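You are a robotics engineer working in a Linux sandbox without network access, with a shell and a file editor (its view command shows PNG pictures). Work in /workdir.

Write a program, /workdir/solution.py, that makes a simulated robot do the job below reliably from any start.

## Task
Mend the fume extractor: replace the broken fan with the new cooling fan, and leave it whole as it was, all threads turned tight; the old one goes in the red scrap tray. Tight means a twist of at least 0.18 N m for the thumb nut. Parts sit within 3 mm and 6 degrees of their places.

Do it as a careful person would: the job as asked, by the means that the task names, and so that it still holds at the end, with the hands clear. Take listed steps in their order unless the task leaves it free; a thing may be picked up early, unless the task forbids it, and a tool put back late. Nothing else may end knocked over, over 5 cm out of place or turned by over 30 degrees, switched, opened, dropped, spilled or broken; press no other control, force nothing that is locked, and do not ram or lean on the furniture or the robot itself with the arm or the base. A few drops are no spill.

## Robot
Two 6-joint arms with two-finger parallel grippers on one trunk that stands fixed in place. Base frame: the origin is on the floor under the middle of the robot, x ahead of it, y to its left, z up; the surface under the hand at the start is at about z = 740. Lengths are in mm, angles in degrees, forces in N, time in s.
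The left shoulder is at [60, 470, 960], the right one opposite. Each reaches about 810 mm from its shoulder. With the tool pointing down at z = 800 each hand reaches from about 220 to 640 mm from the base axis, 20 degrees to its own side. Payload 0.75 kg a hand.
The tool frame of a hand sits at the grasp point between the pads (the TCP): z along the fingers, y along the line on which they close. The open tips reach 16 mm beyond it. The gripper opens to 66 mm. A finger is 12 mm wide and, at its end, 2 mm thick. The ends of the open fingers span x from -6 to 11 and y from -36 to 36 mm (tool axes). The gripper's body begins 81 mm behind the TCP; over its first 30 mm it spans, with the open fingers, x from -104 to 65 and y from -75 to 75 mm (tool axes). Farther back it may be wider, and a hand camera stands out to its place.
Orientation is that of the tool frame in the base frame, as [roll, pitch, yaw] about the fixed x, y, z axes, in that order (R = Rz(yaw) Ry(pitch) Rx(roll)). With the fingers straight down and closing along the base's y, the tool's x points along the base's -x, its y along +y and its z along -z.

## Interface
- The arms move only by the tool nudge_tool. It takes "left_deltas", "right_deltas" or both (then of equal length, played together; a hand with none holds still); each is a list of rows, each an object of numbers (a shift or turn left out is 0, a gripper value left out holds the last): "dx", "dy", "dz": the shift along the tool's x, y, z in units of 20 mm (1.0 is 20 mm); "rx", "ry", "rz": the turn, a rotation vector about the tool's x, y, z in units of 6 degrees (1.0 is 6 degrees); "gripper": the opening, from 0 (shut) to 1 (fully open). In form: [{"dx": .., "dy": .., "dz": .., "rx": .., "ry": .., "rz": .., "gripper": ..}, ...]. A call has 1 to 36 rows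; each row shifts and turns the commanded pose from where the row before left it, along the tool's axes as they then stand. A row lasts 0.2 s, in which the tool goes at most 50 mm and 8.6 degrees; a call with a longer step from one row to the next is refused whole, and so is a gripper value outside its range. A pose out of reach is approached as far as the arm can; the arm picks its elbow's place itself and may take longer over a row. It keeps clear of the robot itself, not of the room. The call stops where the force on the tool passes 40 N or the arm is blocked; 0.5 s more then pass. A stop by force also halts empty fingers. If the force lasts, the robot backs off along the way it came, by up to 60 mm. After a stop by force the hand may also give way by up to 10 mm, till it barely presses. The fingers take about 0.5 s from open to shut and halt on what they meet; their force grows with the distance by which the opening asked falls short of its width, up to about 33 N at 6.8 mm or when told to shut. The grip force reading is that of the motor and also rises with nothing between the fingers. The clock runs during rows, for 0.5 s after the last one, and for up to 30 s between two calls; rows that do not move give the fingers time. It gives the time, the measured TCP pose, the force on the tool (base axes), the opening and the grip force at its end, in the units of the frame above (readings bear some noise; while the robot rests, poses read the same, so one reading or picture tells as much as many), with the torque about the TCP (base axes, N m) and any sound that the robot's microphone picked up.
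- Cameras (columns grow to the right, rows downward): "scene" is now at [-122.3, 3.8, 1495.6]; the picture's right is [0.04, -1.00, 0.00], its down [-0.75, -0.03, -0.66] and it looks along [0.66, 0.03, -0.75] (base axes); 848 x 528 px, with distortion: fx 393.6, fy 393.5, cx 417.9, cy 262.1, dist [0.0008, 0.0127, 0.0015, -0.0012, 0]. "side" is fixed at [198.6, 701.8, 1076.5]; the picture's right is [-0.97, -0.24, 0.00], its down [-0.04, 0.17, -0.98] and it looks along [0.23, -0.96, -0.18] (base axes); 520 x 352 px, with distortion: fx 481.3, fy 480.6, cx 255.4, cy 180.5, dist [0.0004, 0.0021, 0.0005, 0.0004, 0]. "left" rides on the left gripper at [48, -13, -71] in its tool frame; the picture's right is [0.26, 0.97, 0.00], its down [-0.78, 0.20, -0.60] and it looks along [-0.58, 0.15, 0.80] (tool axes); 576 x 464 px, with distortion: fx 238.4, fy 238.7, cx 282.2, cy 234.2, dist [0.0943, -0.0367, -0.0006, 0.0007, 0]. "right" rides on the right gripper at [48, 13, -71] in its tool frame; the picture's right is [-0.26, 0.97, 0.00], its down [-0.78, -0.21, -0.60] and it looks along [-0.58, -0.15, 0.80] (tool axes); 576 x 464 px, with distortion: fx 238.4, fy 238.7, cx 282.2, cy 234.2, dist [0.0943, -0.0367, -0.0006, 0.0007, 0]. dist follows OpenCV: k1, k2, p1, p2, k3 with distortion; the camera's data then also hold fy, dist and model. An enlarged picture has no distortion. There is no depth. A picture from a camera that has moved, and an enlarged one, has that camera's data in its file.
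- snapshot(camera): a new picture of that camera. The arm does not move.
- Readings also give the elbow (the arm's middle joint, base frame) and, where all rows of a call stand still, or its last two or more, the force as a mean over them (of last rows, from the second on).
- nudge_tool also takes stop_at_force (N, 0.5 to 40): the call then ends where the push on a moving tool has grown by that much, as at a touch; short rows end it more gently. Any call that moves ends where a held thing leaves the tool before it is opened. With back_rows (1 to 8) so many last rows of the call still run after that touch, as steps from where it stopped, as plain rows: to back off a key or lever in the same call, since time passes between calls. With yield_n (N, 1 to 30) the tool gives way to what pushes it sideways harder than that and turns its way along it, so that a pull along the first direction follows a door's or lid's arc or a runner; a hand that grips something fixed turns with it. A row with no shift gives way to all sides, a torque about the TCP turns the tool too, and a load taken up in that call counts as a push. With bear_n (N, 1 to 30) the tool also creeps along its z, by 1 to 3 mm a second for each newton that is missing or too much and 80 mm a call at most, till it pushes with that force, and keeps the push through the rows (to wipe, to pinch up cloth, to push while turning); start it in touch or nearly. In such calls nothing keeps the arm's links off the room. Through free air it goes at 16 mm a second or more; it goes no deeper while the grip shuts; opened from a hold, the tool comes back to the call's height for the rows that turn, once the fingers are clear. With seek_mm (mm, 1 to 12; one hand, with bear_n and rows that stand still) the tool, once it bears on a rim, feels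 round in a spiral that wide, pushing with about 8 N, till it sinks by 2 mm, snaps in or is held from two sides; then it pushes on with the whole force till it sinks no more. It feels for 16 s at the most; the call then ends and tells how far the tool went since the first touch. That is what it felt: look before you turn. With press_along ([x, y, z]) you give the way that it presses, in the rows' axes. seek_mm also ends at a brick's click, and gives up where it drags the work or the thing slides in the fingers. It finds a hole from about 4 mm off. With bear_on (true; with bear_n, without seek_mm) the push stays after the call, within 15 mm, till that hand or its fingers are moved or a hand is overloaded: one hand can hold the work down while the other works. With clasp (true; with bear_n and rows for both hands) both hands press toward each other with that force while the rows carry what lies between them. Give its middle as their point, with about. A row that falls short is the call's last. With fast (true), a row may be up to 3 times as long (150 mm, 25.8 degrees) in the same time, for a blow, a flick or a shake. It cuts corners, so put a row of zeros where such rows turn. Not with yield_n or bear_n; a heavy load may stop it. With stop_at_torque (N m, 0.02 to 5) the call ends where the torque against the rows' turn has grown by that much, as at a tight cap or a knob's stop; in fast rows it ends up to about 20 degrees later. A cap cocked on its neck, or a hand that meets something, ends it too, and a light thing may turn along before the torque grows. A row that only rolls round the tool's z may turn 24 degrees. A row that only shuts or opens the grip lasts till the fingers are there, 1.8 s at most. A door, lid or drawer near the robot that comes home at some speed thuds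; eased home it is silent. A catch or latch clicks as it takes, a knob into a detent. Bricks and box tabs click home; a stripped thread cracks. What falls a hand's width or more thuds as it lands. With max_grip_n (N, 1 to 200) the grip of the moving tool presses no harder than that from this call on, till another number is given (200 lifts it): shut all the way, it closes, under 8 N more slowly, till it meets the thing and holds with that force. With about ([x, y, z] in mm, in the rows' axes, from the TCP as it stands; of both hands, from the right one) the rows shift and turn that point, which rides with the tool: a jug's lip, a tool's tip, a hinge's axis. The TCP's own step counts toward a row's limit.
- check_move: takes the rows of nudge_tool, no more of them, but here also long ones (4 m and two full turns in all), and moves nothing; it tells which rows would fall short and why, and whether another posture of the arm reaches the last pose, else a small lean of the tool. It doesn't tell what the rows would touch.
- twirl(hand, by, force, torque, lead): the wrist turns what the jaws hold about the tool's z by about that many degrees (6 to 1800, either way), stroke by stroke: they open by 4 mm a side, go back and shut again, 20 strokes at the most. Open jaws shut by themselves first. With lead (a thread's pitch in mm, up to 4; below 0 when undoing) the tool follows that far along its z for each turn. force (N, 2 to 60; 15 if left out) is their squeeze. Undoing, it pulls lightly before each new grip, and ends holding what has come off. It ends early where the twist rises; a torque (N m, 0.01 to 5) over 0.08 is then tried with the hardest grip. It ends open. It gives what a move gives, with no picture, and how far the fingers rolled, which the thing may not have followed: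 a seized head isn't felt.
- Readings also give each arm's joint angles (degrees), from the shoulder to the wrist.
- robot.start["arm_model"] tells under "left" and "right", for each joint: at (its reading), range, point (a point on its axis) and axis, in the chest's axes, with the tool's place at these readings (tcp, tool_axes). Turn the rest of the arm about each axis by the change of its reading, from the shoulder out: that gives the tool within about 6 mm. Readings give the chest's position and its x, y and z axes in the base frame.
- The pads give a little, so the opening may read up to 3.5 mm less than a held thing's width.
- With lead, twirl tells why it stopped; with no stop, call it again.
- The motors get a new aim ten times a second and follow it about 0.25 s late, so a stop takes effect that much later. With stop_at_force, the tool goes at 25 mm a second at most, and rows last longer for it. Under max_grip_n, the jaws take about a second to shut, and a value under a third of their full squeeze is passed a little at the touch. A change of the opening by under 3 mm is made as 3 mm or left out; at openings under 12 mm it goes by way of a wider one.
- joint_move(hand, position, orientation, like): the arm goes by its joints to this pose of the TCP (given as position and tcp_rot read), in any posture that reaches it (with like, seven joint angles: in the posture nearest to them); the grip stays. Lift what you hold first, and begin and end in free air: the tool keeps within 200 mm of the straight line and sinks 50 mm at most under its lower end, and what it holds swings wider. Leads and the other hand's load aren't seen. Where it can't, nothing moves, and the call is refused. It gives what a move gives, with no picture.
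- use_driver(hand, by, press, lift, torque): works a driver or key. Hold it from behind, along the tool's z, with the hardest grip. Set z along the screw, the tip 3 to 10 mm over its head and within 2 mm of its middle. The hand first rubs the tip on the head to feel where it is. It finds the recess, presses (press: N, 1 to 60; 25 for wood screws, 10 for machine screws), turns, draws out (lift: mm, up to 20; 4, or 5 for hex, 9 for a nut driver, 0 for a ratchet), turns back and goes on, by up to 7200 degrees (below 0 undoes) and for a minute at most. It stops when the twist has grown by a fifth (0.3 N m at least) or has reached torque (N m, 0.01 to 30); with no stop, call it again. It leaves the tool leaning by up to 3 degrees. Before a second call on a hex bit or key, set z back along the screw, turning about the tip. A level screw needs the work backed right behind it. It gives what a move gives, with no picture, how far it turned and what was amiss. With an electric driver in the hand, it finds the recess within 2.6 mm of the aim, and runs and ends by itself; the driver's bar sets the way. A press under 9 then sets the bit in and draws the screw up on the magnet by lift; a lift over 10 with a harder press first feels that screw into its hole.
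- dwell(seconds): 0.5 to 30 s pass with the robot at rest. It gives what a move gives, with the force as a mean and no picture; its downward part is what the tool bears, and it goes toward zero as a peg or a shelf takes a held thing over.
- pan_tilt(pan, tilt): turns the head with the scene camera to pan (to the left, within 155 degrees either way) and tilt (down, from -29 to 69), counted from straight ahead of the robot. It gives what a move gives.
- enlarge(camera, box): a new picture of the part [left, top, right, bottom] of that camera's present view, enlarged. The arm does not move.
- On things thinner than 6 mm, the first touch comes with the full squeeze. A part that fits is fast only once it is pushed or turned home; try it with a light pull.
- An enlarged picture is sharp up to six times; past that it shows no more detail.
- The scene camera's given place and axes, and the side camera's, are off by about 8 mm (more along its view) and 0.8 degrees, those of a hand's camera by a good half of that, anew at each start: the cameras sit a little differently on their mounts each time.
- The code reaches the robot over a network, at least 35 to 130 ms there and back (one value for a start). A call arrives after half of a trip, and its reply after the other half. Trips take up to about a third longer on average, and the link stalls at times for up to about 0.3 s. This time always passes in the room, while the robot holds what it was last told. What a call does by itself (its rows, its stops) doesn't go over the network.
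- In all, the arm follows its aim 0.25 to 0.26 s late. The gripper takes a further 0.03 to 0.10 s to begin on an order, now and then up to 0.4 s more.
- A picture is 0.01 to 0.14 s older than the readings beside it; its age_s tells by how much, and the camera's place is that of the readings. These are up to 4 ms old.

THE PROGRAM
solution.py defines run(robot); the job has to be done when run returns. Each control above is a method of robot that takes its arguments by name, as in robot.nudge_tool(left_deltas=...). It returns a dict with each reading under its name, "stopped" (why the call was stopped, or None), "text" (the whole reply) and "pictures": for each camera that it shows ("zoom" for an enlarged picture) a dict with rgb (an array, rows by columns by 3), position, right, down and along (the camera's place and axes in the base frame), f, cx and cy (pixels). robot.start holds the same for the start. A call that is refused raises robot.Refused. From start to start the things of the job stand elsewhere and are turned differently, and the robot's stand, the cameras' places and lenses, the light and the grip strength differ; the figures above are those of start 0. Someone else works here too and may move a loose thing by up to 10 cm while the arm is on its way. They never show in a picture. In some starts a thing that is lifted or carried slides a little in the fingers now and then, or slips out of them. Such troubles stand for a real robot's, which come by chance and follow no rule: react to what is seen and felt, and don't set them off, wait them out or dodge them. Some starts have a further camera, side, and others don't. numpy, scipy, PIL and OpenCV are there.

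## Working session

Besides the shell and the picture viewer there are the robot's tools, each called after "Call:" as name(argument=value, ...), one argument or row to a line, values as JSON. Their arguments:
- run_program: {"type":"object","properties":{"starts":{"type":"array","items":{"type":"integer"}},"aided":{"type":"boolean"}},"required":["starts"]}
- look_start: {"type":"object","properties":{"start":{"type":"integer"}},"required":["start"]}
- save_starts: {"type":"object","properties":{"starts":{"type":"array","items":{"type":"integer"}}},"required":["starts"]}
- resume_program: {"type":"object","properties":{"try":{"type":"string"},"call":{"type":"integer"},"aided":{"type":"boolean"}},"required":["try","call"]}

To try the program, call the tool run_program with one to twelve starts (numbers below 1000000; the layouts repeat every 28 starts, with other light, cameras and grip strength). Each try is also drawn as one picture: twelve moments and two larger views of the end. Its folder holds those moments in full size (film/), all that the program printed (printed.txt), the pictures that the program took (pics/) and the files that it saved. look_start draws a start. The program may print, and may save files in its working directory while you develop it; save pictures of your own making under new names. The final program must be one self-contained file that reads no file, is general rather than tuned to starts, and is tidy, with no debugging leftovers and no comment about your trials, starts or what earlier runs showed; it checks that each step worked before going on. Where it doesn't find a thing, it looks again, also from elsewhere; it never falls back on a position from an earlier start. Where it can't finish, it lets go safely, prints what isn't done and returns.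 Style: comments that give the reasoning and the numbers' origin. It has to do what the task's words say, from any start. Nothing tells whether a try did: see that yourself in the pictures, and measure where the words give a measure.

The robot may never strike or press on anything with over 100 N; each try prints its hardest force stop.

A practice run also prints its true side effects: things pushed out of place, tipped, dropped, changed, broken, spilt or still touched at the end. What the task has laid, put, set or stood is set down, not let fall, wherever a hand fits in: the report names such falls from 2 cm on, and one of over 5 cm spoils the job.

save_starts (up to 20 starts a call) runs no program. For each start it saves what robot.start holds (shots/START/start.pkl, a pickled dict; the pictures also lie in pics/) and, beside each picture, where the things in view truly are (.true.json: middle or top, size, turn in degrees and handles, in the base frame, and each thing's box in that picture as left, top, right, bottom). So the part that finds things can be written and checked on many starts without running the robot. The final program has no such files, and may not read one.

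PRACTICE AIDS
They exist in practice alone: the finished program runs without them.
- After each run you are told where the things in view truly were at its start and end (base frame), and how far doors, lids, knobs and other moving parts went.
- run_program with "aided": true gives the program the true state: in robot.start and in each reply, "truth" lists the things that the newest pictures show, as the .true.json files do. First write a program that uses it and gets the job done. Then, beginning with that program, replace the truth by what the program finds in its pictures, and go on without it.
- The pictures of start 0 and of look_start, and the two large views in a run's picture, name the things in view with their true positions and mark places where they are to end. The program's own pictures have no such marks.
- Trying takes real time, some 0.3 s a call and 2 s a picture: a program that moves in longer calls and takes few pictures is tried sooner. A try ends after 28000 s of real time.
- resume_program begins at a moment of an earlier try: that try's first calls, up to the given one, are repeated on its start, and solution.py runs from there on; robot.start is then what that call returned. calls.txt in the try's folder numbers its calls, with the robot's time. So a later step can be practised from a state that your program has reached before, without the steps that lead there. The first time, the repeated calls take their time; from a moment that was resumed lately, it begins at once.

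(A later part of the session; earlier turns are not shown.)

Call:
run_program(
  starts=[0,1,2,3,4,5,6,7,8,9,10,11],
  aided=true,
)

```text
start 0: the program ran to its end; ended at 887 s after 380 calls; force stops 0; side effects: none; picture: runs/048_start0/film.png
truly, at the start (base frame, mm): fume extractor base middle [479.0, 77.0, 797.0], turned -127.0 degrees; cooling fan middle [346.0, -87.0, 758.0], turned 75.0 degrees; fan shroud middle [479.0, 77.0, 800.0], turned -127.0 degrees; carbon filter middle [479.0, 77.0, 818.0], turned -127.0 degrees; intake grille middle [479.0, 77.0, 830.0], turned -127.0 degrees; thumb nut middle [519.0, 129.0, 842.0], turned -127.0 degrees; thumb nut middle [440.0, 26.0, 842.0], turned -127.0 degrees; red scrap tray top [501.0, -282.0, 752.0], turned -91.0 degrees; red scrap tray middle [501.0, -282.0, 763.0], turned -91.0 degrees; grey parts board middle [445.0, -37.0, 744.0], turned -91.0 degrees; fume extractor leaflet middle [715.0, -40.0, 873.0], turned -90.0 degrees
truly, at the end (base frame, mm): fume extractor base middle [331.0, 74.0, 797.0], turned -98.0 degrees; cooling fan middle [336.0, 100.0, 798.0], turned -98.0 degrees; cooling fan middle [328.0, 49.0, 798.0], turned 81.0 degrees; fan shroud middle [451.0, 215.0, 760.0], turned -14.0 degrees; carbon filter middle [460.0, 196.0, 778.0], turned -14.0 degrees; intake grille middle [564.0, 221.0, 770.0], turned -84.0 degrees; thumb nut middle [461.0, 132.0, 755.0], turned 154.0 degrees; thumb nut middle [324.0, 256.0, 755.0], turned 104.0 degrees; broken fan middle [507.0, -281.0, 762.0], turned 162.0 degrees; red scrap tray top [507.0, -281.0, 752.0], turned -93.0 degrees; red scrap tray middle [507.0, -281.0, 763.0], turned -93.0 degrees; orange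 cloth middle [654.0, 427.0, 766.0], its own corners [[540.0, 469.0, 741.0], [680.0, 443.0, 741.0], [796.0, 349.0, 741.0], [598.0, 468.0, 800.0]], 19% lying open
{2: 34, 3: 26, 6: 8, 7: 26, 8: 15, 9: 43, 10: 2}
[sab thumb nut 78] (80) Try 1 failed, since sabotage.
[sab thumb nut 130] (133) Try 1 failed, since sabotage.
The thumb nut has slipped out of the hand.
[sab broken fan 171] (173) Try 1 failed, since sabotage.
The broken fan has slipped out of the hand.
[sab new fan 231] (234) Try 1 failed, since sabotage.
The new fan has slipped out of the hand.
[sab cover 304] ! 306 ['heard: thud']
(307) Try 1 failed, since sabotage.
The cover has slipped out of the hand.
(354) Try 2 failed, since no hand can bring the grille to its place.
(359) Try 3 failed, since no hand can bring the grille to its place.
(364) Try 4 failed, since no hand can bring the grille to its place.
(369) Try 5 failed, since no hand can bring the grille to its place.
(374) Try 6 failed, since no hand can bring the grille to its place.
(379) Try 7 failed, since no hand can bring the grille to its place.
FAILED 8 put the cover back 379 Trouble('7 tries failed')
extractor[329  71 748  81] scrap[ 492 -286  748   88] new[325  46 788  -9] broken[ 494 -285  754   73] sound[333  96 788  81] thumb[324 251 748  -1] thumb[460 125 748 119] grille[561 221 768 -84] filter[420 174 730 146] shroud[420 174 719 146]

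start 1: the program ran to its end; ended at 1966 s after 1092 calls; force stops 4, the hardest at 42 N; side effects: none; picture: runs/048_start1/film.png
truly, at the start (base frame, mm): fume extractor base middle [461.0, -62.0, 797.0], turned -101.0 degrees; cooling fan middle [300.0, -72.0, 758.0], turned 40.0 degrees; fan shroud middle [461.0, -62.0, 800.0], turned -101.0 degrees; carbon filter middle [461.0, -62.0, 818.0], turned -101.0 degrees; intake grille middle [461.0, -62.0, 830.0], turned -101.0 degrees; thumb nut middle [473.0, 1.0, 842.0], turned -101.0 degrees; thumb nut middle [449.0, -126.0, 842.0], turned -101.0 degrees; red scrap tray top [503.0, -264.0, 752.0], turned -89.0 degrees; grey parts board middle [437.0, -21.0, 744.0], turned -89.0 degrees; red scrap tray middle [503.0, -264.0, 763.0], turned -89.0 degrees; fume extractor leaflet middle [713.0, -31.0, 873.0], turned -89.0 degrees
truly, at the end (base frame, mm): fume extractor base middle [466.0, -63.0, 797.0], turned -99.0 degrees; cooling fan middle [462.0, -88.0, 798.0], turned 80.0 degrees; fan shroud middle [467.0, -64.0, 800.0], turned -100.0 degrees; carbon filter middle [466.0, -64.0, 818.0], turned -99.0 degrees; intake grille middle [467.0, -64.0, 830.0], turned -99.0 degrees; thumb nut middle [477.0, 1.0, 842.0], turned -54.0 degrees; thumb nut middle [456.0, -128.0, 842.0], turned 92.0 degrees; broken fan middle [510.0, -262.0, 762.0], turned -148.0 degrees; red scrap tray top [504.0, -263.0, 752.0], turned -89.0 degrees; red scrap tray middle [504.0, -263.0, 763.0], turned -89.0 degrees; orange cloth middle [654.0, 427.0, 766.0], its own corners [[540.0, 469.0, 741.0], [680.0, 443.0, 741.0], [796.0, 349.0, 741.0], [598.0, 468.0, 800.0]], 19% lying open
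{2: 19, 4: 13, 8: 34, 10: 4}
[sab thumb nut 68] ! 70 ['heard: thud']
(71) Try 1 failed, since sabotage.
The thumb nut has slipped out of the hand.
[sab cover 145] (148) Try 1 failed, since sabotage.
The cover has slipped out of the hand.
[sab cover 249] (251) Try 1 failed, since sabotage.
(260) Try 2 failed, since the right hand was stopped: stopped in row 7 (right hand): the force on the tool passed its limit at 42 N (the readings are from after the stop); the commanded pose is now the measured one.
(268) Try 3 failed, since the right hand was stopped: stopped in row 6 (right hand): the force on the tool passed its limit at 42 N (the readings are from after the stop); the commanded pose is now the measured one.
(276) Try 4 failed, since the right hand was stopped: stopped in row 6 (right hand): the force on the tool passed its limit at 42 N (the readings are from after the stop); the commanded pose is now the measured one.
(284) Try 5 failed, since the right hand was stopped: stopped in row 6 (right hand): the force on the tool passed its limit at 42 N (the readings are from after the stop); the commanded pose is now the measured one.
[sab thumb nut 465] (468) Try 1 failed, since sabotage.
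The thumb nut has slipped out of the hand.
(675) Try 2 failed, since the thumb nut is not where it was.
(858) Try 3 failed, since the thumb nut does not come to lie face up.
(873) Try 4 failed, since the fingers did not get down beside the thumb nut.
(889) Try 5 failed, since the fingers did not get down beside the thumb nut.
all done 1092

start 2: the program ran to its end; ended at 650 s after 311 calls; force stops 0; side effects: none; picture: runs/048_start2/film.png
truly, at the start (base frame, mm): fume extractor base middle [468.0, 71.0, 797.0], turned -50.0 degrees; cooling fan middle [301.0, -93.0, 758.0], turned 117.0 degrees; fan shroud middle [468.0, 71.0, 800.0], turned -50.0 degrees; carbon filter middle [468.0, 71.0, 818.0], turned -50.0 degrees; intake grille middle [468.0, 71.0, 830.0], turned -50.0 degrees; thumb nut middle [427.0, 122.0, 842.0], turned -50.0 degrees; thumb nut middle [510.0, 21.0, 842.0], turned -50.0 degrees; red scrap tray top [414.0, -332.0, 752.0], turned 90.0 degrees; grey parts board middle [446.0, -57.0, 744.0], turned -90.0 degrees; red scrap tray middle [414.0, -332.0, 763.0], turned 90.0 degrees; fume extractor leaflet middle [715.0, -90.0, 873.0], turned -90.0 degrees
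truly, at the end (base frame, mm): fume extractor base middle [370.0, -9.0, 797.0], turned -62.0 degrees; cooling fan middle [357.0, 14.0, 798.0], turned -62.0 degrees; cooling fan middle [382.0, -31.0, 798.0], turned 28.0 degrees; fan shroud middle [545.0, -208.0, 760.0], turned -90.0 degrees; carbon filter middle [551.0, -288.0, 777.0], turned -89.0 degrees; intake grille middle [551.0, -291.0, 788.0], turned -89.0 degrees; thumb nut middle [426.0, 92.0, 755.0], turned 8.0 degrees; thumb nut middle [443.0, -171.0, 755.0], turned 143.0 degrees; broken fan middle [414.0, -332.0, 762.0], turned -165.0 degrees; red scrap tray top [414.0, -332.0, 752.0], turned 90.0 degrees; red scrap tray middle [414.0, -332.0, 763.0], turned 90.0 degrees; orange cloth middle [654.0, 377.0, 766.0], its own corners [[540.0, 419.0, 741.0], [680.0, 393.0, 741.0], [796.0, 299.0, 741.0], [598.0, 418.0, 800.0]], 19% lying open; grey parts board middle [446.0, -57.0, 744.0], turned -90.0 degrees
{3: 9, 4: 42}
[sab thumb nut 128] (131) Try 1 failed, since sabotage.
The thumb nut has slipped out of the hand.
[sab cover 170] (173) Try 1 failed, since sabotage.
(247) Try 1 failed, since the cover is not where it was.
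(264) Try 2 failed, since the cover is not where it was.
(274) Try 3 failed, since the grille is not where it was.
(282) Try 4 failed, since the grille is not where it was.
(292) Try 5 failed, since the grille is not where it was.
(300) Try 6 failed, since the grille is not where it was.
(310) Try 7 failed, since the grille is not where it was.
FAILED 8 put the cover back 310 Trouble('7 tries failed')
extractor[376 -14 748 118] scrap[ 417 -337  748   90] new[388 -37 788 -62] broken[ 418 -337  752   15] sound[364   8 788 118] thumb[ 449 -177  748   30] thumb[433  87 748  69] grille[ 536 -349  754  -81] filter[ 559 -318  730   98] shroud[ 559 -318  719   98]

start 3: the program ran to its end; ended at 487 s after 180 calls; force stops 0; side effects: none; picture: runs/048_start3/film.png
truly, at the start (base frame, mm): fume extractor base middle [461.0, 110.0, 797.0], turned -74.0 degrees; cooling fan middle [512.0, -101.0, 758.0], turned -176.0 degrees; fan shroud middle [461.0, 110.0, 800.0], turned -74.0 degrees; carbon filter middle [461.0, 110.0, 818.0], turned -74.0 degrees; intake grille middle [461.0, 110.0, 830.0], turned -74.0 degrees; thumb nut middle [443.0, 173.0, 842.0], turned -74.0 degrees; thumb nut middle [480.0, 48.0, 842.0], turned -74.0 degrees; red scrap tray top [324.0, -257.0, 752.0], turned 77.0 degrees; red scrap tray middle [324.0, -257.0, 763.0], turned 77.0 degrees; grey parts board middle [429.0, -4.0, 744.0], turned -92.0 degrees; fume extractor leaflet middle [710.0, -31.0, 873.0], turned -92.0 degrees
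truly, at the end (base frame, mm): fume extractor base middle [352.0, 15.0, 797.0], turned -66.0 degrees; cooling fan middle [342.0, 39.0, 798.0], turned -66.0 degrees; cooling fan middle [512.0, -101.0, 758.0], turned -176.0 degrees; fan shroud middle [359.0, 52.0, 810.0], turned -33.0 degrees; carbon filter middle [391.0, 109.0, 775.0], turned -35.0 degrees; intake grille middle [403.0, 119.0, 775.0], turned -35.0 degrees; thumb nut middle [432.0, 148.0, 755.0], turned 21.0 degrees; thumb nut middle [396.0, -133.0, 755.0], turned 67.0 degrees; broken fan middle [363.0, -8.0, 798.0], turned -66.0 degrees; red scrap tray top [324.0, -257.0, 752.0], turned 77.0 degrees; red scrap tray middle [324.0, -257.0, 763.0], turned 77.0 degrees; orange cloth middle [654.0, 427.0, 766.0], its own corners [[540.0, 469.0, 741.0], [680.0, 443.0, 741.0], [796.0, 349.0, 741.0], [598.0, 468.0, 800.0]], 19% lying open
{4: 24, 6: 23, 10: 16}
[sab cover 145] (148) Try 1 failed, since sabotage.
The cover has slipped out of the hand.
(154) Try 2 failed, since no hand can bring the grille to its place.
(159) Try 3 failed, since no hand can bring the grille to its place.
(164) Try 4 failed, since no hand can bring the grille to its place.
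(169) Try 5 failed, since no hand can bring the grille to its place.
(174) Try 6 failed, since no hand can bring the grille to its place.
(179) Try 7 failed, since no hand can bring the grille to its place.
FAILED 4 lift off the cover 179 Trouble('7 tries failed')
extractor[364  17 748 112] scrap[ 343 -256  748   78] new[530 -99 748   4] thumb[ 405 -128  748   89] thumb[448 148 748 -61] grille[415 117 772 143] filter[376 100 730 153] shroud[376 100 719 153]

start 4: the program ran to its end; ended at 548 s after 231 calls; force stops 7, the hardest at 46 N; side effects: fx filter is still touched; fx grille is still touched; picture: runs/048_start4/film.png
truly, at the start (base frame, mm): fume extractor base middle [387.0, -53.0, 797.0], turned -92.0 degrees; cooling fan middle [288.0, -14.0, 758.0], turned 161.0 degrees; fan shroud middle [387.0, -53.0, 800.0], turned -92.0 degrees; carbon filter middle [387.0, -53.0, 818.0], turned -92.0 degrees; intake grille middle [387.0, -53.0, 830.0], turned -92.0 degrees; thumb nut middle [389.0, 12.0, 842.0], turned -92.0 degrees; thumb nut middle [385.0, -118.0, 842.0], turned -92.0 degrees; red scrap tray top [352.0, -285.0, 752.0], turned -13.0 degrees; red scrap tray middle [352.0, -285.0, 763.0], turned -13.0 degrees; grey parts board middle [391.0, -81.0, 744.0], turned -88.0 degrees; fume extractor leaflet middle [665.0, -40.0, 873.0], turned -90.0 degrees
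truly, at the end (base frame, mm): fume extractor base middle [393.0, -26.0, 797.0], turned -92.0 degrees; cooling fan middle [394.0, 0.0, 798.0], turned -92.0 degrees; cooling fan middle [288.0, -14.0, 758.0], turned 161.0 degrees; fan shroud middle [477.0, -306.0, 760.0], turned -87.0 degrees; carbon filter middle [494.0, -309.0, 778.0], turned -96.0 degrees; intake grille middle [488.0, -305.0, 790.0], turned -88.0 degrees; thumb nut middle [384.0, 150.0, 755.0], turned 161.0 degrees; thumb nut middle [476.0, -187.0, 755.0], turned -16.0 degrees; broken fan middle [392.0, -51.0, 798.0], turned -92.0 degrees; red scrap tray top [352.0, -285.0, 752.0], turned -13.0 degrees; red scrap tray middle [352.0, -285.0, 763.0], turned -13.0 degrees; grey parts board middle [391.0, -80.0, 744.0], turned -88.0 degrees; fume extractor leaflet middle [665.0, -40.0, 873.0], turned -90.0 degrees; orange cloth middle [604.0, 427.0, 766.0], its own corners [[490.0, 469.0, 741.0], [630.0, 443.0, 741.0], [746.0, 349.0, 741.0], [548.0, 468.0, 800.0]], 19% lying open; power board leaflet middle [879.0, -260.0, 873.0], turned -90.0 degrees
{4: 40, 6: 30, 7: 47, 10: 2}
Looking from elsewhere, since the left hand's camera does not show its fingers well.
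[sab cover 142] ! 144 ['heard: thud']
(145) Try 1 failed, since sabotage.
(158) Try 2 failed, since the right hand was stopped: stopped in row 5 (right hand): the force on the tool passed its limit at 40 N (the readings are from after the stop); the commanded pose is now the measured one.
(171) Try 3 failed, since the right hand was stopped: stopped in row 5 (right hand): the force on the tool passed its limit at 43 N (the readings are from after the stop); the commanded pose is now the measured one.
(184) Try 4 failed, since the right hand was stopped: stopped in row 4 (right hand): the force on the tool passed its limit at 40 N (the readings are from after the stop); the commanded pose is now the measured one.
(198) Try 5 failed, since the right hand was stopped: stopped in row 9 (right hand): the force on the tool passed its limit at 46 N (the readings are from after the stop); the commanded pose is now the measured one.
! 200 ['heard: thud']
(211) Try 6 failed, since the right hand was stopped: stopped in row 4 (right hand): the force on the tool passed its limit at 44 N (the readings are from after the stop); the commanded pose is now the measured one.
(224) Try 7 failed, since the right hand was stopped: stopped in row 4 (right hand): the force on the tool passed its limit at 41 N (the readings are from after the stop); the commanded pose is now the measured one.
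FAILED 4 lift off the cover 224 Trouble('7 tries failed')
extractor[384 -39 748  87] scrap[ 337 -295  748  165] cover[ 475 -318  779   91] new[278 -23 748  70] thumb[ 466 -200  748   31] thumb[378 139 748   1]
The hands may not be clear, since the right hand was stopped: stopped in row 9 (right hand): the force on the tool passed its limit at 44 N (the readings are from after the stop); the commanded pose is now the measured one.

start 5: the program ran to its end; ended at 709 s after 330 calls; force stops 0; side effects: none; picture: runs/048_start5/film.png
truly, at the start (base frame, mm): fume extractor base middle [474.0, -84.0, 797.0], turned -117.0 degrees; cooling fan middle [368.0, -236.0, 758.0], turned -82.0 degrees; fan shroud middle [474.0, -84.0, 800.0], turned -117.0 degrees; carbon filter middle [474.0, -84.0, 818.0], turned -117.0 degrees; intake grille middle [474.0, -84.0, 830.0], turned -117.0 degrees; thumb nut middle [504.0, -27.0, 842.0], turned -117.0 degrees; thumb nut middle [444.0, -142.0, 842.0], turned -117.0 degrees; red scrap tray top [503.0, -292.0, 752.0], turned -90.0 degrees; grey parts board middle [444.0, -46.0, 744.0], turned -90.0 degrees; red scrap tray middle [503.0, -292.0, 763.0], turned -90.0 degrees; fume extractor leaflet middle [715.0, -40.0, 873.0], turned -90.0 degrees
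truly, at the end (base frame, mm): fume extractor base middle [342.0, -35.0, 797.0], turned -104.0 degrees; cooling fan middle [348.0, -10.0, 798.0], turned -104.0 degrees; cooling fan middle [368.0, -236.0, 758.0], turned -82.0 degrees; fan shroud middle [343.0, -35.0, 800.0], turned -104.0 degrees; carbon filter middle [382.0, 222.0, 754.0], turned -179.0 degrees; intake grille middle [382.0, 222.0, 766.0], turned -179.0 degrees; thumb nut middle [418.0, 120.0, 755.0], turned 34.0 degrees; thumb nut middle [462.0, -117.0, 755.0], turned -57.0 degrees; broken fan middle [336.0, -60.0, 798.0], turned -104.0 degrees; red scrap tray top [503.0, -292.0, 752.0], turned -90.0 degrees; red scrap tray middle [503.0, -292.0, 763.0], turned -90.0 degrees; orange cloth middle [654.0, 427.0, 766.0], its own corners [[540.0, 469.0, 741.0], [680.0, 443.0, 741.0], [796.0, 349.0, 741.0], [598.0, 468.0, 800.0]], 19% lying open
{3: 14, 6: 29, 7: 30, 9: 15, 10: 37}
[sab thumb nut 121] ! 123 ['heard: thud']
(124) Try 1 failed, since sabotage.
The thumb nut has slipped out of the hand.
(232) Try 1 failed, since the cover doesn't sit in the hand as it did.
(251) Try 1 failed, since the extractor is not where it was.
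(264) Try 2 failed, since the extractor is not where it was.
(277) Try 3 failed, since the extractor is not where it was.
(290) Try 4 failed, since the extractor is not where it was.
(303) Try 5 failed, since the extractor is not where it was.
(316) Try 6 failed, since the extractor is not where it was.
(329) Try 7 failed, since the extractor is not where it was.
FAILED 6 put the broken fan in the scrap tray 329 Trouble('7 tries failed')
extractor[286  46 753  91] scrap[ 498 -285  748   89] cover[367 224 748   1] new[ 363 -230  748    8] broken[292  20 792  91] sound[291  71 793  91] thumb[ 456 -111  748    0] thumb[413 127 748  14]

start 6: the program ran to its end; ended at 1869 s after 636 calls; force stops 0; side effects: fx fan old was dropped, not set down; picture: runs/048_start6/film.png
truly, at the start (base frame, mm): fume extractor base middle [400.0, -75.0, 797.0], turned -74.0 degrees; cooling fan middle [331.0, -223.0, 758.0], turned -81.0 degrees; fan shroud middle [400.0, -75.0, 800.0], turned -74.0 degrees; carbon filter middle [400.0, -75.0, 818.0], turned -74.0 degrees; intake grille middle [400.0, -75.0, 830.0], turned -74.0 degrees; thumb nut middle [383.0, -12.0, 842.0], turned -74.0 degrees; thumb nut middle [418.0, -137.0, 842.0], turned -74.0 degrees; red scrap tray top [509.0, -297.0, 752.0], turned -90.0 degrees; red scrap tray middle [509.0, -297.0, 763.0], turned -90.0 degrees; grey parts board middle [449.0, -52.0, 744.0], turned -90.0 degrees
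truly, at the end (base frame, mm): fume extractor base middle [365.0, 5.0, 797.0], turned -63.0 degrees; cooling fan middle [354.0, 28.0, 798.0], turned -63.0 degrees; cooling fan middle [331.0, -223.0, 758.0], turned -81.0 degrees; fan shroud middle [465.0, 121.0, 760.0], turned -56.0 degrees; carbon filter middle [465.0, 121.0, 778.0], turned -56.0 degrees; intake grille middle [465.0, 121.0, 790.0], turned -56.0 degrees; thumb nut middle [323.0, 244.0, 755.0], turned 88.0 degrees; thumb nut middle [390.0, -115.0, 755.0], turned 87.0 degrees; broken fan middle [517.0, -314.0, 762.0], turned -154.0 degrees; red scrap tray top [509.0, -297.0, 752.0], turned -90.0 degrees; red scrap tray middle [509.0, -297.0, 763.0], turned -90.0 degrees; orange cloth middle [654.0, 427.0, 766.0], its own corners [[540.0, 469.0, 741.0], [680.0, 443.0, 741.0], [796.0, 349.0, 741.0], [598.0, 468.0, 800.0]], 19% lying open
{2: 16, 3: 30, 6: 23, 7: 42, 8: 59}
[sab thumb nut 67] ! 69 ['heard: thud']
(70) Try 1 failed, since sabotage.
The thumb nut has slipped out of the hand.
[sab thumb nut 124] (127) Try 1 failed, since sabotage.
[sab broken fan 172] ! 174 ['heard: thud']
(175) Try 1 failed, since sabotage.
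The broken fan has slipped out of the hand.
(252) Try 2 failed, since the fallen broken fan was not found.
(328) Try 3 failed, since the fallen broken fan was not found.
(405) Try 4 failed, since the fallen broken fan was not found.
(482) Try 5 failed, since the fallen broken fan was not found.
(559) Try 6 failed, since the fallen broken fan was not found.
(635) Try 7 failed, since the fallen broken fan was not found.
FAILED 6 put the broken fan in the scrap tray 635 Trouble('7 tries failed')
extractor[373  19 748 116] scrap[ 517 -281  748   90] cover[473 134 748 121] new[ 338 -208  748    9] broken[ 510 -265  725   21] sound[362  42 788 116] thumb[398 -99 748 -93] thumb[335 251 748 -30]

start 7: the program ran to its end; ended at 634 s after 309 calls; force stops 1, the hardest at 44 N; side effects: fx nut is still touched; picture: runs/048_start7/film.png
truly, at the start (base frame, mm): fume extractor base middle [460.0, 27.0, 797.0], turned -72.0 degrees; cooling fan middle [352.0, -190.0, 758.0], turned 49.0 degrees; fan shroud middle [460.0, 27.0, 800.0], turned -72.0 degrees; carbon filter middle [460.0, 27.0, 818.0], turned -72.0 degrees; intake grille middle [460.0, 27.0, 830.0], turned -72.0 degrees; thumb nut middle [440.0, 89.0, 842.0], turned -72.0 degrees; thumb nut middle [480.0, -35.0, 842.0], turned -72.0 degrees; red scrap tray top [506.0, -279.0, 752.0], turned -87.0 degrees; grey parts board middle [433.0, -37.0, 744.0], turned -87.0 degrees; red scrap tray middle [506.0, -279.0, 763.0], turned -87.0 degrees; fume extractor leaflet middle [715.0, -40.0, 873.0], turned -90.0 degrees
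truly, at the end (base frame, mm): fume extractor base middle [345.0, -18.0, 797.0], turned -70.0 degrees; cooling fan middle [352.0, -190.0, 758.0], turned 49.0 degrees; fan shroud middle [345.0, -17.0, 800.0], turned -70.0 degrees; carbon filter middle [346.0, -17.0, 818.0], turned -70.0 degrees; intake grille middle [346.0, -17.0, 830.0], turned -70.0 degrees; thumb nut middle [309.0, 428.0, 964.0], turned 158.0 degrees; thumb nut middle [458.0, -131.0, 755.0], turned 56.0 degrees; red scrap tray top [506.0, -279.0, 752.0], turned -87.0 degrees; red scrap tray middle [506.0, -279.0, 763.0], turned -87.0 degrees; orange cloth middle [654.0, 427.0, 766.0], its own corners [[540.0, 469.0, 741.0], [680.0, 443.0, 741.0], [796.0, 349.0, 741.0], [598.0, 468.0, 800.0]], 19% lying open
{2: 10, 3: 34, 4: 22, 6: 30, 7: 6, 9: 39, 10: 22}
[sab thumb nut 66] ! 68 ['heard: thud']
(69) Try 1 failed, since sabotage.
The thumb nut has slipped out of the hand.
(112) Try 2 failed, since the right hand can't reach [ 463. -140.  769.].
[sab thumb nut 160] (162) Try 1 failed, since sabotage.
The thumb nut has slipped out of the hand.
(302) Try 2 failed, since the left hand was stopped: stopped in row 5 (left hand): the force on the tool passed its limit at 44 N (the readings are from after the stop); the commanded pose is now the measured one.
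(304) Try 3 failed, since there is no room for the thumb nut.
(305) Try 4 failed, since there is no room for the thumb nut.
(306) Try 5 failed, since there is no room for the thumb nut.
(307) Try 6 failed, since there is no room for the thumb nut.
(308) Try 7 failed, since there is no room for the thumb nut.
FAILED 3 take off the second nut 308 Trouble('7 tries failed')
extractor[350 -27 748 109] scrap[ 508 -286  748   93] cover[350 -27 788 109] new[ 355 -200  748   49] thumb[ 465 -138  748 -136] thumb[308 421 978 140]
The hands may not be clear, since there is no room for the thumb nut.

start 8: the program ran to its end; ended at 2355 s after 697 calls; force stops 0; side effects: none; picture: runs/048_start8/film.png
truly, at the start (base frame, mm): fume extractor base middle [460.0, 19.0, 797.0], turned -89.0 degrees; cooling fan middle [326.0, -62.0, 758.0], turned -162.0 degrees; fan shroud middle [459.0, 19.0, 800.0], turned -89.0 degrees; carbon filter middle [459.0, 19.0, 818.0], turned -89.0 degrees; intake grille middle [459.0, 19.0, 830.0], turned -89.0 degrees; thumb nut middle [458.0, 84.0, 842.0], turned -89.0 degrees; thumb nut middle [461.0, -46.0, 842.0], turned -89.0 degrees; red scrap tray top [455.0, -335.0, 752.0], turned -90.0 degrees; red scrap tray middle [455.0, -335.0, 763.0], turned -90.0 degrees; grey parts board middle [395.0, -90.0, 744.0], turned -90.0 degrees; fume extractor leaflet middle [663.0, -68.0, 873.0], turned -92.0 degrees; orange cloth middle [604.0, 377.0, 766.0], its own corners [[490.0, 419.0, 741.0], [630.0, 393.0, 741.0], [746.0, 299.0, 741.0], [548.0, 418.0, 800.0]], 19% lying open
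truly, at the end (base frame, mm): fume extractor base middle [418.0, -17.0, 797.0], turned -81.0 degrees; cooling fan middle [414.0, 8.0, 798.0], turned -81.0 degrees; cooling fan middle [422.0, -42.0, 798.0], turned 9.0 degrees; fan shroud middle [330.0, -111.0, 777.0], turned 85.0 degrees; carbon filter middle [273.0, -116.0, 764.0], turned 86.0 degrees; intake grille middle [246.0, -149.0, 753.0], turned 86.0 degrees; thumb nut middle [369.0, 157.0, 755.0], turned 124.0 degrees; thumb nut middle [494.0, -183.0, 755.0], turned 110.0 degrees; broken fan middle [456.0, -334.0, 762.0], turned -165.0 degrees; red scrap tray top [455.0, -335.0, 752.0], turned -90.0 degrees; red scrap tray middle [455.0, -335.0, 763.0], turned -90.0 degrees; orange cloth middle [604.0, 377.0, 766.0], its own corners [[490.0, 419.0, 741.0], [630.0, 393.0, 741.0], [746.0, 299.0, 741.0], [548.0, 418.0, 800.0]], 19% lying open; grey parts board middle [395.0, -90.0, 744.0], turned -90.0 degrees
{7: 47, 8: 26, 10: 32}
[sab new fan 187] (189) Try 1 failed, since sabotage.
(195) Try 2 failed, since the right hand was stopped: stopped in row 5 (right hand): the held thing left the tool; the commanded pose is now the measured one.
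The new fan has slipped out of the hand.
[sab cover 250] (253) Try 1 failed, since sabotage.
The cover has slipped out of the hand.
(327) Try 2 failed, since the fallen grille was not found.
(401) Try 3 failed, since the fallen grille was not found.
(474) Try 4 failed, since the fallen grille was not found.
(548) Try 5 failed, since the fallen grille was not found.
(622) Try 6 failed, since the fallen grille was not found.
(696) Try 7 failed, since the fallen grille was not found.
FAILED 8 put the cover back 696 Trouble('7 tries failed')
extractor[422 -16 748 101] scrap[ 461 -334  748   91] new[427 -41 788 -79] broken[ 462 -333  753   16] sound[418   9 788 101] thumb[ 495 -180  748   31] thumb[374 159 748   1] grille[ 377 -108  733 -118] filter[ 377 -108  730 -118] shroud[ 377 -108  719 -118]

start 9: the program ran to its end; ended at 541 s after 249 calls; force stops 7, the hardest at 50 N; side effects: fx grille is still touched; picture: runs/048_start9/film.png
truly, at the start (base frame, mm): fume extractor base middle [343.0, -79.0, 797.0], turned -111.0 degrees; cooling fan middle [291.0, -242.0, 758.0], turned -174.0 degrees; fan shroud middle [343.0, -79.0, 800.0], turned -111.0 degrees; carbon filter middle [343.0, -79.0, 818.0], turned -111.0 degrees; intake grille middle [343.0, -79.0, 830.0], turned -111.0 degrees; thumb nut middle [366.0, -18.0, 842.0], turned -111.0 degrees; thumb nut middle [319.0, -140.0, 842.0], turned -111.0 degrees; red scrap tray top [455.0, -285.0, 752.0], turned -90.0 degrees; grey parts board middle [395.0, -40.0, 744.0], turned -90.0 degrees; red scrap tray middle [455.0, -285.0, 763.0], turned -90.0 degrees; fume extractor leaflet middle [665.0, -40.0, 873.0], turned -90.0 degrees
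truly, at the end (base frame, mm): fume extractor base middle [323.0, -27.0, 797.0], turned -108.0 degrees; cooling fan middle [331.0, -2.0, 798.0], turned -108.0 degrees; cooling fan middle [290.0, -242.0, 758.0], turned -176.0 degrees; fan shroud middle [458.0, -108.0, 760.0], turned -90.0 degrees; carbon filter middle [460.0, -107.0, 778.0], turned -90.0 degrees; intake grille middle [295.0, -309.0, 753.0], turned 176.0 degrees; thumb nut middle [414.0, 134.0, 755.0], turned 110.0 degrees; thumb nut middle [368.0, -111.0, 755.0], turned 70.0 degrees; broken fan middle [316.0, -51.0, 798.0], turned -108.0 degrees; red scrap tray top [455.0, -285.0, 752.0], turned -90.0 degrees; red scrap tray middle [455.0, -285.0, 763.0], turned -90.0 degrees; grey parts board middle [395.0, -40.0, 744.0], turned -90.0 degrees; orange cloth middle [604.0, 427.0, 766.0], its own corners [[490.0, 469.0, 741.0], [630.0, 443.0, 741.0], [746.0, 349.0, 741.0], [548.0, 468.0, 800.0]], 19% lying open; fume extractor leaflet middle [665.0, -40.0, 873.0], turned -90.0 degrees
{2: 17, 4: 30, 6: 3, 9: 19}
[sab thumb nut 65] ! 67 ['heard: thud']
(68) Try 1 failed, since sabotage.
The thumb nut has slipped out of the hand.
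[sab cover 141] ! 142 ['heard: thud']
(143) Try 1 failed, since sabotage.
The cover has slipped out of the hand.
(165) Try 2 failed, since the right hand was stopped: stopped in row 7 (right hand): the force on the tool passed its limit at 41 N (the readings are from after the stop); the commanded pose is now the measured one.
(214) Try 3 failed, since the right hand was stopped: stopped in row 6 (right hand): the force on the tool passed its limit at 40 N (the readings are from after the stop); the commanded pose is now the measured one.
(221) Try 4 failed, since the right hand was stopped: stopped in row 5 (right hand): the force on the tool passed its limit at 40 N (the readings are from after the stop); the commanded pose is now the measured one.
(228) Try 5 failed, since the right hand was stopped: stopped in row 5 (right hand): the force on the tool passed its limit at 41 N (the readings are from after the stop); the commanded pose is now the measured one.
(235) Try 6 failed, since the right hand was stopped: stopped in row 5 (right hand): the force on the tool passed its limit at 44 N (the readings are from after the stop); the commanded pose is now the measured one.
(242) Try 7 failed, since the right hand was stopped: stopped in row 5 (right hand): the force on the tool passed its limit at 41 N (the readings are from after the stop); the commanded pose is now the measured one.
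FAILED 4 lift off the cover 242 Trouble('7 tries failed')
extractor[343 -27 748  75] scrap[ 465 -283  748   90] new[ 302 -240  748    5] thumb[ 379 -110  748   15] thumb[432 132 748 -30] grille[ 330 -307  757  180] filter[ 470 -111  730   90] shroud[ 470 -111  719   90]
The hands may not be clear, since the right hand was stopped: stopped in row 5 (right hand): the force on the tool passed its limit at 50 N (the readings are from after the stop); the commanded pose is now the measured one.

start 10: the program ran to its end; ended at 1326 s after 794 calls; force stops 0; side effects: none; picture: runs/048_start10/film.png
truly, at the start (base frame, mm): fume extractor base middle [481.0, -49.0, 797.0], turned -53.0 degrees; cooling fan middle [327.0, -224.0, 758.0], turned -72.0 degrees; fan shroud middle [481.0, -49.0, 800.0], turned -53.0 degrees; carbon filter middle [481.0, -49.0, 818.0], turned -53.0 degrees; intake grille middle [481.0, -49.0, 830.0], turned -53.0 degrees; thumb nut middle [442.0, 2.0, 842.0], turned -53.0 degrees; thumb nut middle [521.0, -101.0, 842.0], turned -53.0 degrees; red scrap tray top [328.0, -354.0, 752.0], turned -34.0 degrees; grey parts board middle [448.0, -91.0, 744.0], turned -90.0 degrees; red scrap tray middle [328.0, -354.0, 763.0], turned -34.0 degrees; fume extractor leaflet middle [715.0, -40.0, 873.0], turned -90.0 degrees
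truly, at the end (base frame, mm): fume extractor base middle [480.0, -45.0, 797.0], turned -51.0 degrees; cooling fan middle [497.0, -65.0, 798.0], turned 39.0 degrees; fan shroud middle [482.0, -45.0, 800.0], turned -51.0 degrees; carbon filter middle [481.0, -45.0, 818.0], turned -51.0 degrees; intake grille middle [481.0, -45.0, 830.0], turned -51.0 degrees; thumb nut middle [439.0, 5.0, 842.0], turned 91.0 degrees; thumb nut middle [522.0, -96.0, 842.0], turned 69.0 degrees; broken fan middle [328.0, -353.0, 762.0], turned -154.0 degrees; red scrap tray top [328.0, -354.0, 752.0], turned -34.0 degrees; red scrap tray middle [328.0, -354.0, 763.0], turned -34.0 degrees; orange cloth middle [654.0, 427.0, 766.0], its own corners [[540.0, 469.0, 741.0], [680.0, 443.0, 741.0], [796.0, 349.0, 741.0], [598.0, 468.0, 800.0]], 19% lying open; grey parts board middle [448.0, -91.0, 744.0], turned -90.0 degrees
{2: 5, 3: 16, 6: 7, 8: 45}
[sab thumb nut 77] (79) Try 1 failed, since sabotage.
The thumb nut has slipped out of the hand.
[sab thumb nut 147] ! 149 ['heard: thud']
(150) Try 1 failed, since sabotage.
The thumb nut has slipped out of the hand.
(304) Try 2 failed, since the thumb nut does not come to lie face up.
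(333) Try 3 failed, since the thumb nut is not where it was.
[sab broken fan 370] (372) Try 1 failed, since sabotage.
The broken fan has slipped out of the hand.
[sab cover 473] (475) Try 1 failed, since sabotage.
The cover has slipped out of the hand.
all done 794

start 11: the program ran to its end; ended at 1254 s after 615 calls; force stops 0; side effects: none; picture: runs/048_start11/film.png
truly, at the start (base frame, mm): fume extractor base middle [478.0, -74.0, 797.0], turned -121.0 degrees; cooling fan middle [335.0, 58.0, 758.0], turned -157.0 degrees; fan shroud middle [478.0, -74.0, 800.0], turned -121.0 degrees; carbon filter middle [478.0, -74.0, 818.0], turned -121.0 degrees; intake grille middle [478.0, -74.0, 830.0], turned -121.0 degrees; thumb nut middle [512.0, -18.0, 842.0], turned -121.0 degrees; thumb nut middle [444.0, -129.0, 842.0], turned -121.0 degrees; red scrap tray top [330.0, -256.0, 752.0], turned -106.0 degrees; red scrap tray middle [330.0, -256.0, 763.0], turned -106.0 degrees; grey parts board middle [427.0, -38.0, 744.0], turned -89.0 degrees; fume extractor leaflet middle [715.0, 34.0, 873.0], turned -89.0 degrees
truly, at the end (base frame, mm): fume extractor base middle [336.0, -86.0, 797.0], turned -93.0 degrees; cooling fan middle [335.0, 58.0, 758.0], turned -157.0 degrees; fan shroud middle [336.0, -86.0, 800.0], turned -93.0 degrees; carbon filter middle [336.0, -86.0, 818.0], turned -93.0 degrees; intake grille middle [336.0, -86.0, 830.0], turned -93.0 degrees; thumb nut middle [339.0, -21.0, 842.0], turned -93.0 degrees; thumb nut middle [490.0, -146.0, 760.0], turned -143.0 degrees; red scrap tray top [330.0, -256.0, 752.0], turned -106.0 degrees; red scrap tray middle [330.0, -256.0, 763.0], turned -106.0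 degrees; orange cloth middle [654.0, 427.0, 766.0], its own corners [[540.0, 469.0, 741.0], [680.0, 443.0, 741.0], [796.0, 349.0, 741.0], [598.0, 468.0, 800.0]], 19% lying open
{2: 18, 8: 24, 10: 10}
[sab thumb nut 72] ! 74 ['heard: thud']
(75) Try 1 failed, since sabotage.
The thumb nut has slipped out of the hand.
(112) Try 2 failed, since the fingers did not get down beside the thumb nut.
(141) Try 3 failed, since the thumb nut is not where it was.
(196) Try 4 failed, since the right hand can't reach [ 516. -133.  787.].
(343) Try 5 failed, since the thumb nut does not come to lie face up.
(442) Try 6 failed, since the fingers did not get down beside the thumb nut.
(614) Try 7 failed, since the thumb nut does not come to lie face up.
FAILED 2 take off the first nut 614 Trouble('7 tries failed')
extractor[347 -84 748  87] scrap[ 339 -255  748   74] cover[347 -84 788  87] new[346  59 748  23] thumb[ 502 -154  758  -62] thumb[351 -19 835  87]
```

```bash
cd /workdir/runs/048_start5; grep -n "STEP 4" log.txt; awk '/STEP 4/{f=1} f{print} /STEP 5/{exit}' log.txt | cut -c1-220 | grep -v "^ \|^Trace" | head -70
```

```text
426:[221 453] STEP 4 lift off the cover
[221 453] STEP 4 lift off the cover
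[221 453]    choose cover ('left', 'lean -8', [array([339.3, -26.3, 788. ,  76.5]), array([336.6, 189.9, 748. , -90. ])])
[221 453] grasp left cover
[222 458]   l 19 [66] [343.4 -35.4 896.9] F [-4.8  8.5 -0.2] Tz -0.02 gap 65.7  
[223 459]   l 2  [344.4 -36.4 892.1] F [-0.7  0.9  2.3] Tz 0.01 gap 65.7  
[224 459]    fit look extractor 0.94 364 [ 0.2  2.1  2.7 -0.1  0.5 -0.6]
[224 459]    err left [-0.9 -0.4  0.   1.5  1.   1.6] [-4.6  7.3 -3.1]
[225 461]   l 6  [341.6 -33.6 859.3] F [ 0.9 -2.2  2.3] Tz -0.04 gap 65.7  
[226 461]    fit look extractor 0.93 354 [-0.4 -0.1  0.2  0.1  0.1 -0. ]
[226 461]    err left [-0.9 -0.4  0.1  1.4  0.9  1.7] [-4.5  7.6 -2.6]
[226 461]    fit measure cover 0.93 319 [ 0.  -0.1 -0.  -0.1 -0.  -0.1]
[227 462]   l 2  [341.4 -34.  857.7] F [-0.5  0.2  2.1] Tz -0.01 gap 65.7  
[228 463]   l 2  [343.3 -32.8 854.7] F [-5.1  8.   0.5] Tz 0.01 gap 65.7  
[229 466]   l 9  [341.8 -33.8 808.1] F [ 0.9 -0.6  1.8] Tz -0.05 gap 65.7  
[230 467]   l 2 [0] [341.9 -33.5 807.4] F [ 3.6 -5.6 -0.4] Tz -0.02 gap 56.9  
[230 467] lift left
[231 472]   l 19  [342.2 -33.  874.8] F [ 0.6  0.  -3.5] Tz 0.02 gap 57.1  
[232 472]    fit find_load cover 0.15 50 [ 3.   1.5 -0.1 -0.6 -1.3  1. ]
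[232 472]    fit find_load cover 0.18 56 [-2.7  7.1 -0.7 -1.6  1.9 -2.7]
[232 472]    fit find_load cover 0.17 49 [ 0.6 -0.2 -1.6 -1.1 -1.6  1.1]
[232 472]    fit find_load cover 0.25 79 [-5.7  6.9 -1.7 -1.7 -0.5 -5. ]
[232 472]    fit find_load cover 0.23 60 [-6.2 -7.4 -5.8 -0.1  0.6  0.4]
[232 472]    fit find_load cover 0.38 8 [-1.  -2.1  4.3  0.1 -0.3 -0.7]
[232 472]    fit find_load cover 0.18 52 [ 1.  -0.5 -0.6  0.  -0.8  1.4]
[232 472] Traceback (most recent call last):
<run_path>.Trouble: the cover doesn't sit in the hand as it did

[232 472] stand_back
[232 472] lift left
[233 476]   l 8  [341.8 -32.9 899.6] F [ 1.2 -1.8 -4.1] Tz -0.01 gap 57.1  
[234 482]   l 25  [319.5 413.6 982.4] F [ 5.  -1.7 -1. ] Tz 0.0 gap 57.1  
[234 482] survey
[235 482]    fit survey extractor 0.49 115 [-3.9  2.8  1.7  0.3  0.1  0.4]
[235 482]    fit survey scrap tray 0.82 66 [-1.1 -1.9 -4.2  2.2  1.2 -0.3]
[235 482]    fit survey new fan 0.81 179 [ 0.3 -0.3  0.   0.   0.6 -0. ]
[235 482]    fit survey thumb nut 0.88 58 [-3.8 -2.5 -0.   0.   0.4 -0. ]
[235 482]    fit survey thumb nut 0.88 58 [-4.5 -3.2 -0.2  0.1  0.4 -0. ]
[235 482]    fit search extractor 0.46 116 [-3.2  4.4  2.7 -0.4  0.8 -3.2]
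[235 482]    fit search extractor 0.46 117 [-1.   5.   3.  -0.6  0.8  6.9]
[235 482]    fit search extractor 0.20 51 [ 1.9  4.7  4.3 -0.2  1.7 -1. ]
[235 482]    fit search extractor 0.18 35 [-4.2  2.4  0.6 -7.7  5.3 -0. ]
[235 482]    fit search extractor 0.18 34 [ 0.4 -0.2  0.7  0.8 -1.3 -0.6]
[235 482]    fit search extractor 0.18 51 [-11.6   6.7   3.7   0.    3.5   5. ]
[236 487]   r 12  [ 423.8 -171.4  930.4] F [-6.1 -5.2 -0.9] Tz -0.01 gap 37.8  
[237 487]    fit survey extractor 0.66 65 [-1.9  0.3  1.2  0.9  1.8  1.2]
[237 487]    choose cover ('left', 'lean -8', [array([376.6, 229.9, 748. ,  -0. ])])
[237 487] set_down left
[238 491]   r 12  [ 313.7 -426.3  978. ] F [5.3 1.6 0.7] Tz -0.03 gap 37.8  
[239 494]   l 13  [386.1 221.4 899.2] F [-4.5  4.2 -1.4] Tz 0.02 gap 57.1  
[240 496]   l 9  [386.  220.3 790.8] F [ 0.5 -1.3  1. ] Tz -0.03 gap 57.1  
[241 497]   l 3  [386.1 220.1 775.3] F [ 1.  -0.4  1. ] Tz -0.04 gap 57.1  
[242 499]   l 5  [386.7 219.9 774.2] F [-4.4  3.3 24.7] Tz -0.02 gap 57.1  
[242 499] release left cover
[243 500]   l 2 [66] [386.7 220.2 774.4] F [-2.5  0.9 -2.6] Tz -0.03 gap 65.9  
[244 502]   l 8  [387.3 219.9 823.4] F [-0.2 -0.9 -3.8] Tz 0.06 gap 65.9  
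[245 505]   l 10  [317.4 413.3 982.4] F [ 4.7 -0.8  0.5] Tz 0.02 gap 65.9  
[246 506] DONE extractor[339 -28 748  77] scrap[ 500 -286  748   89] cover[377 230 748   0] new[ 363 -230  748    8] thumb[ 456 -111  748    0] thumb[411 127 748  15]
[246 506] CK 5@246
[246 506] STEP 5 find the broken fan
```

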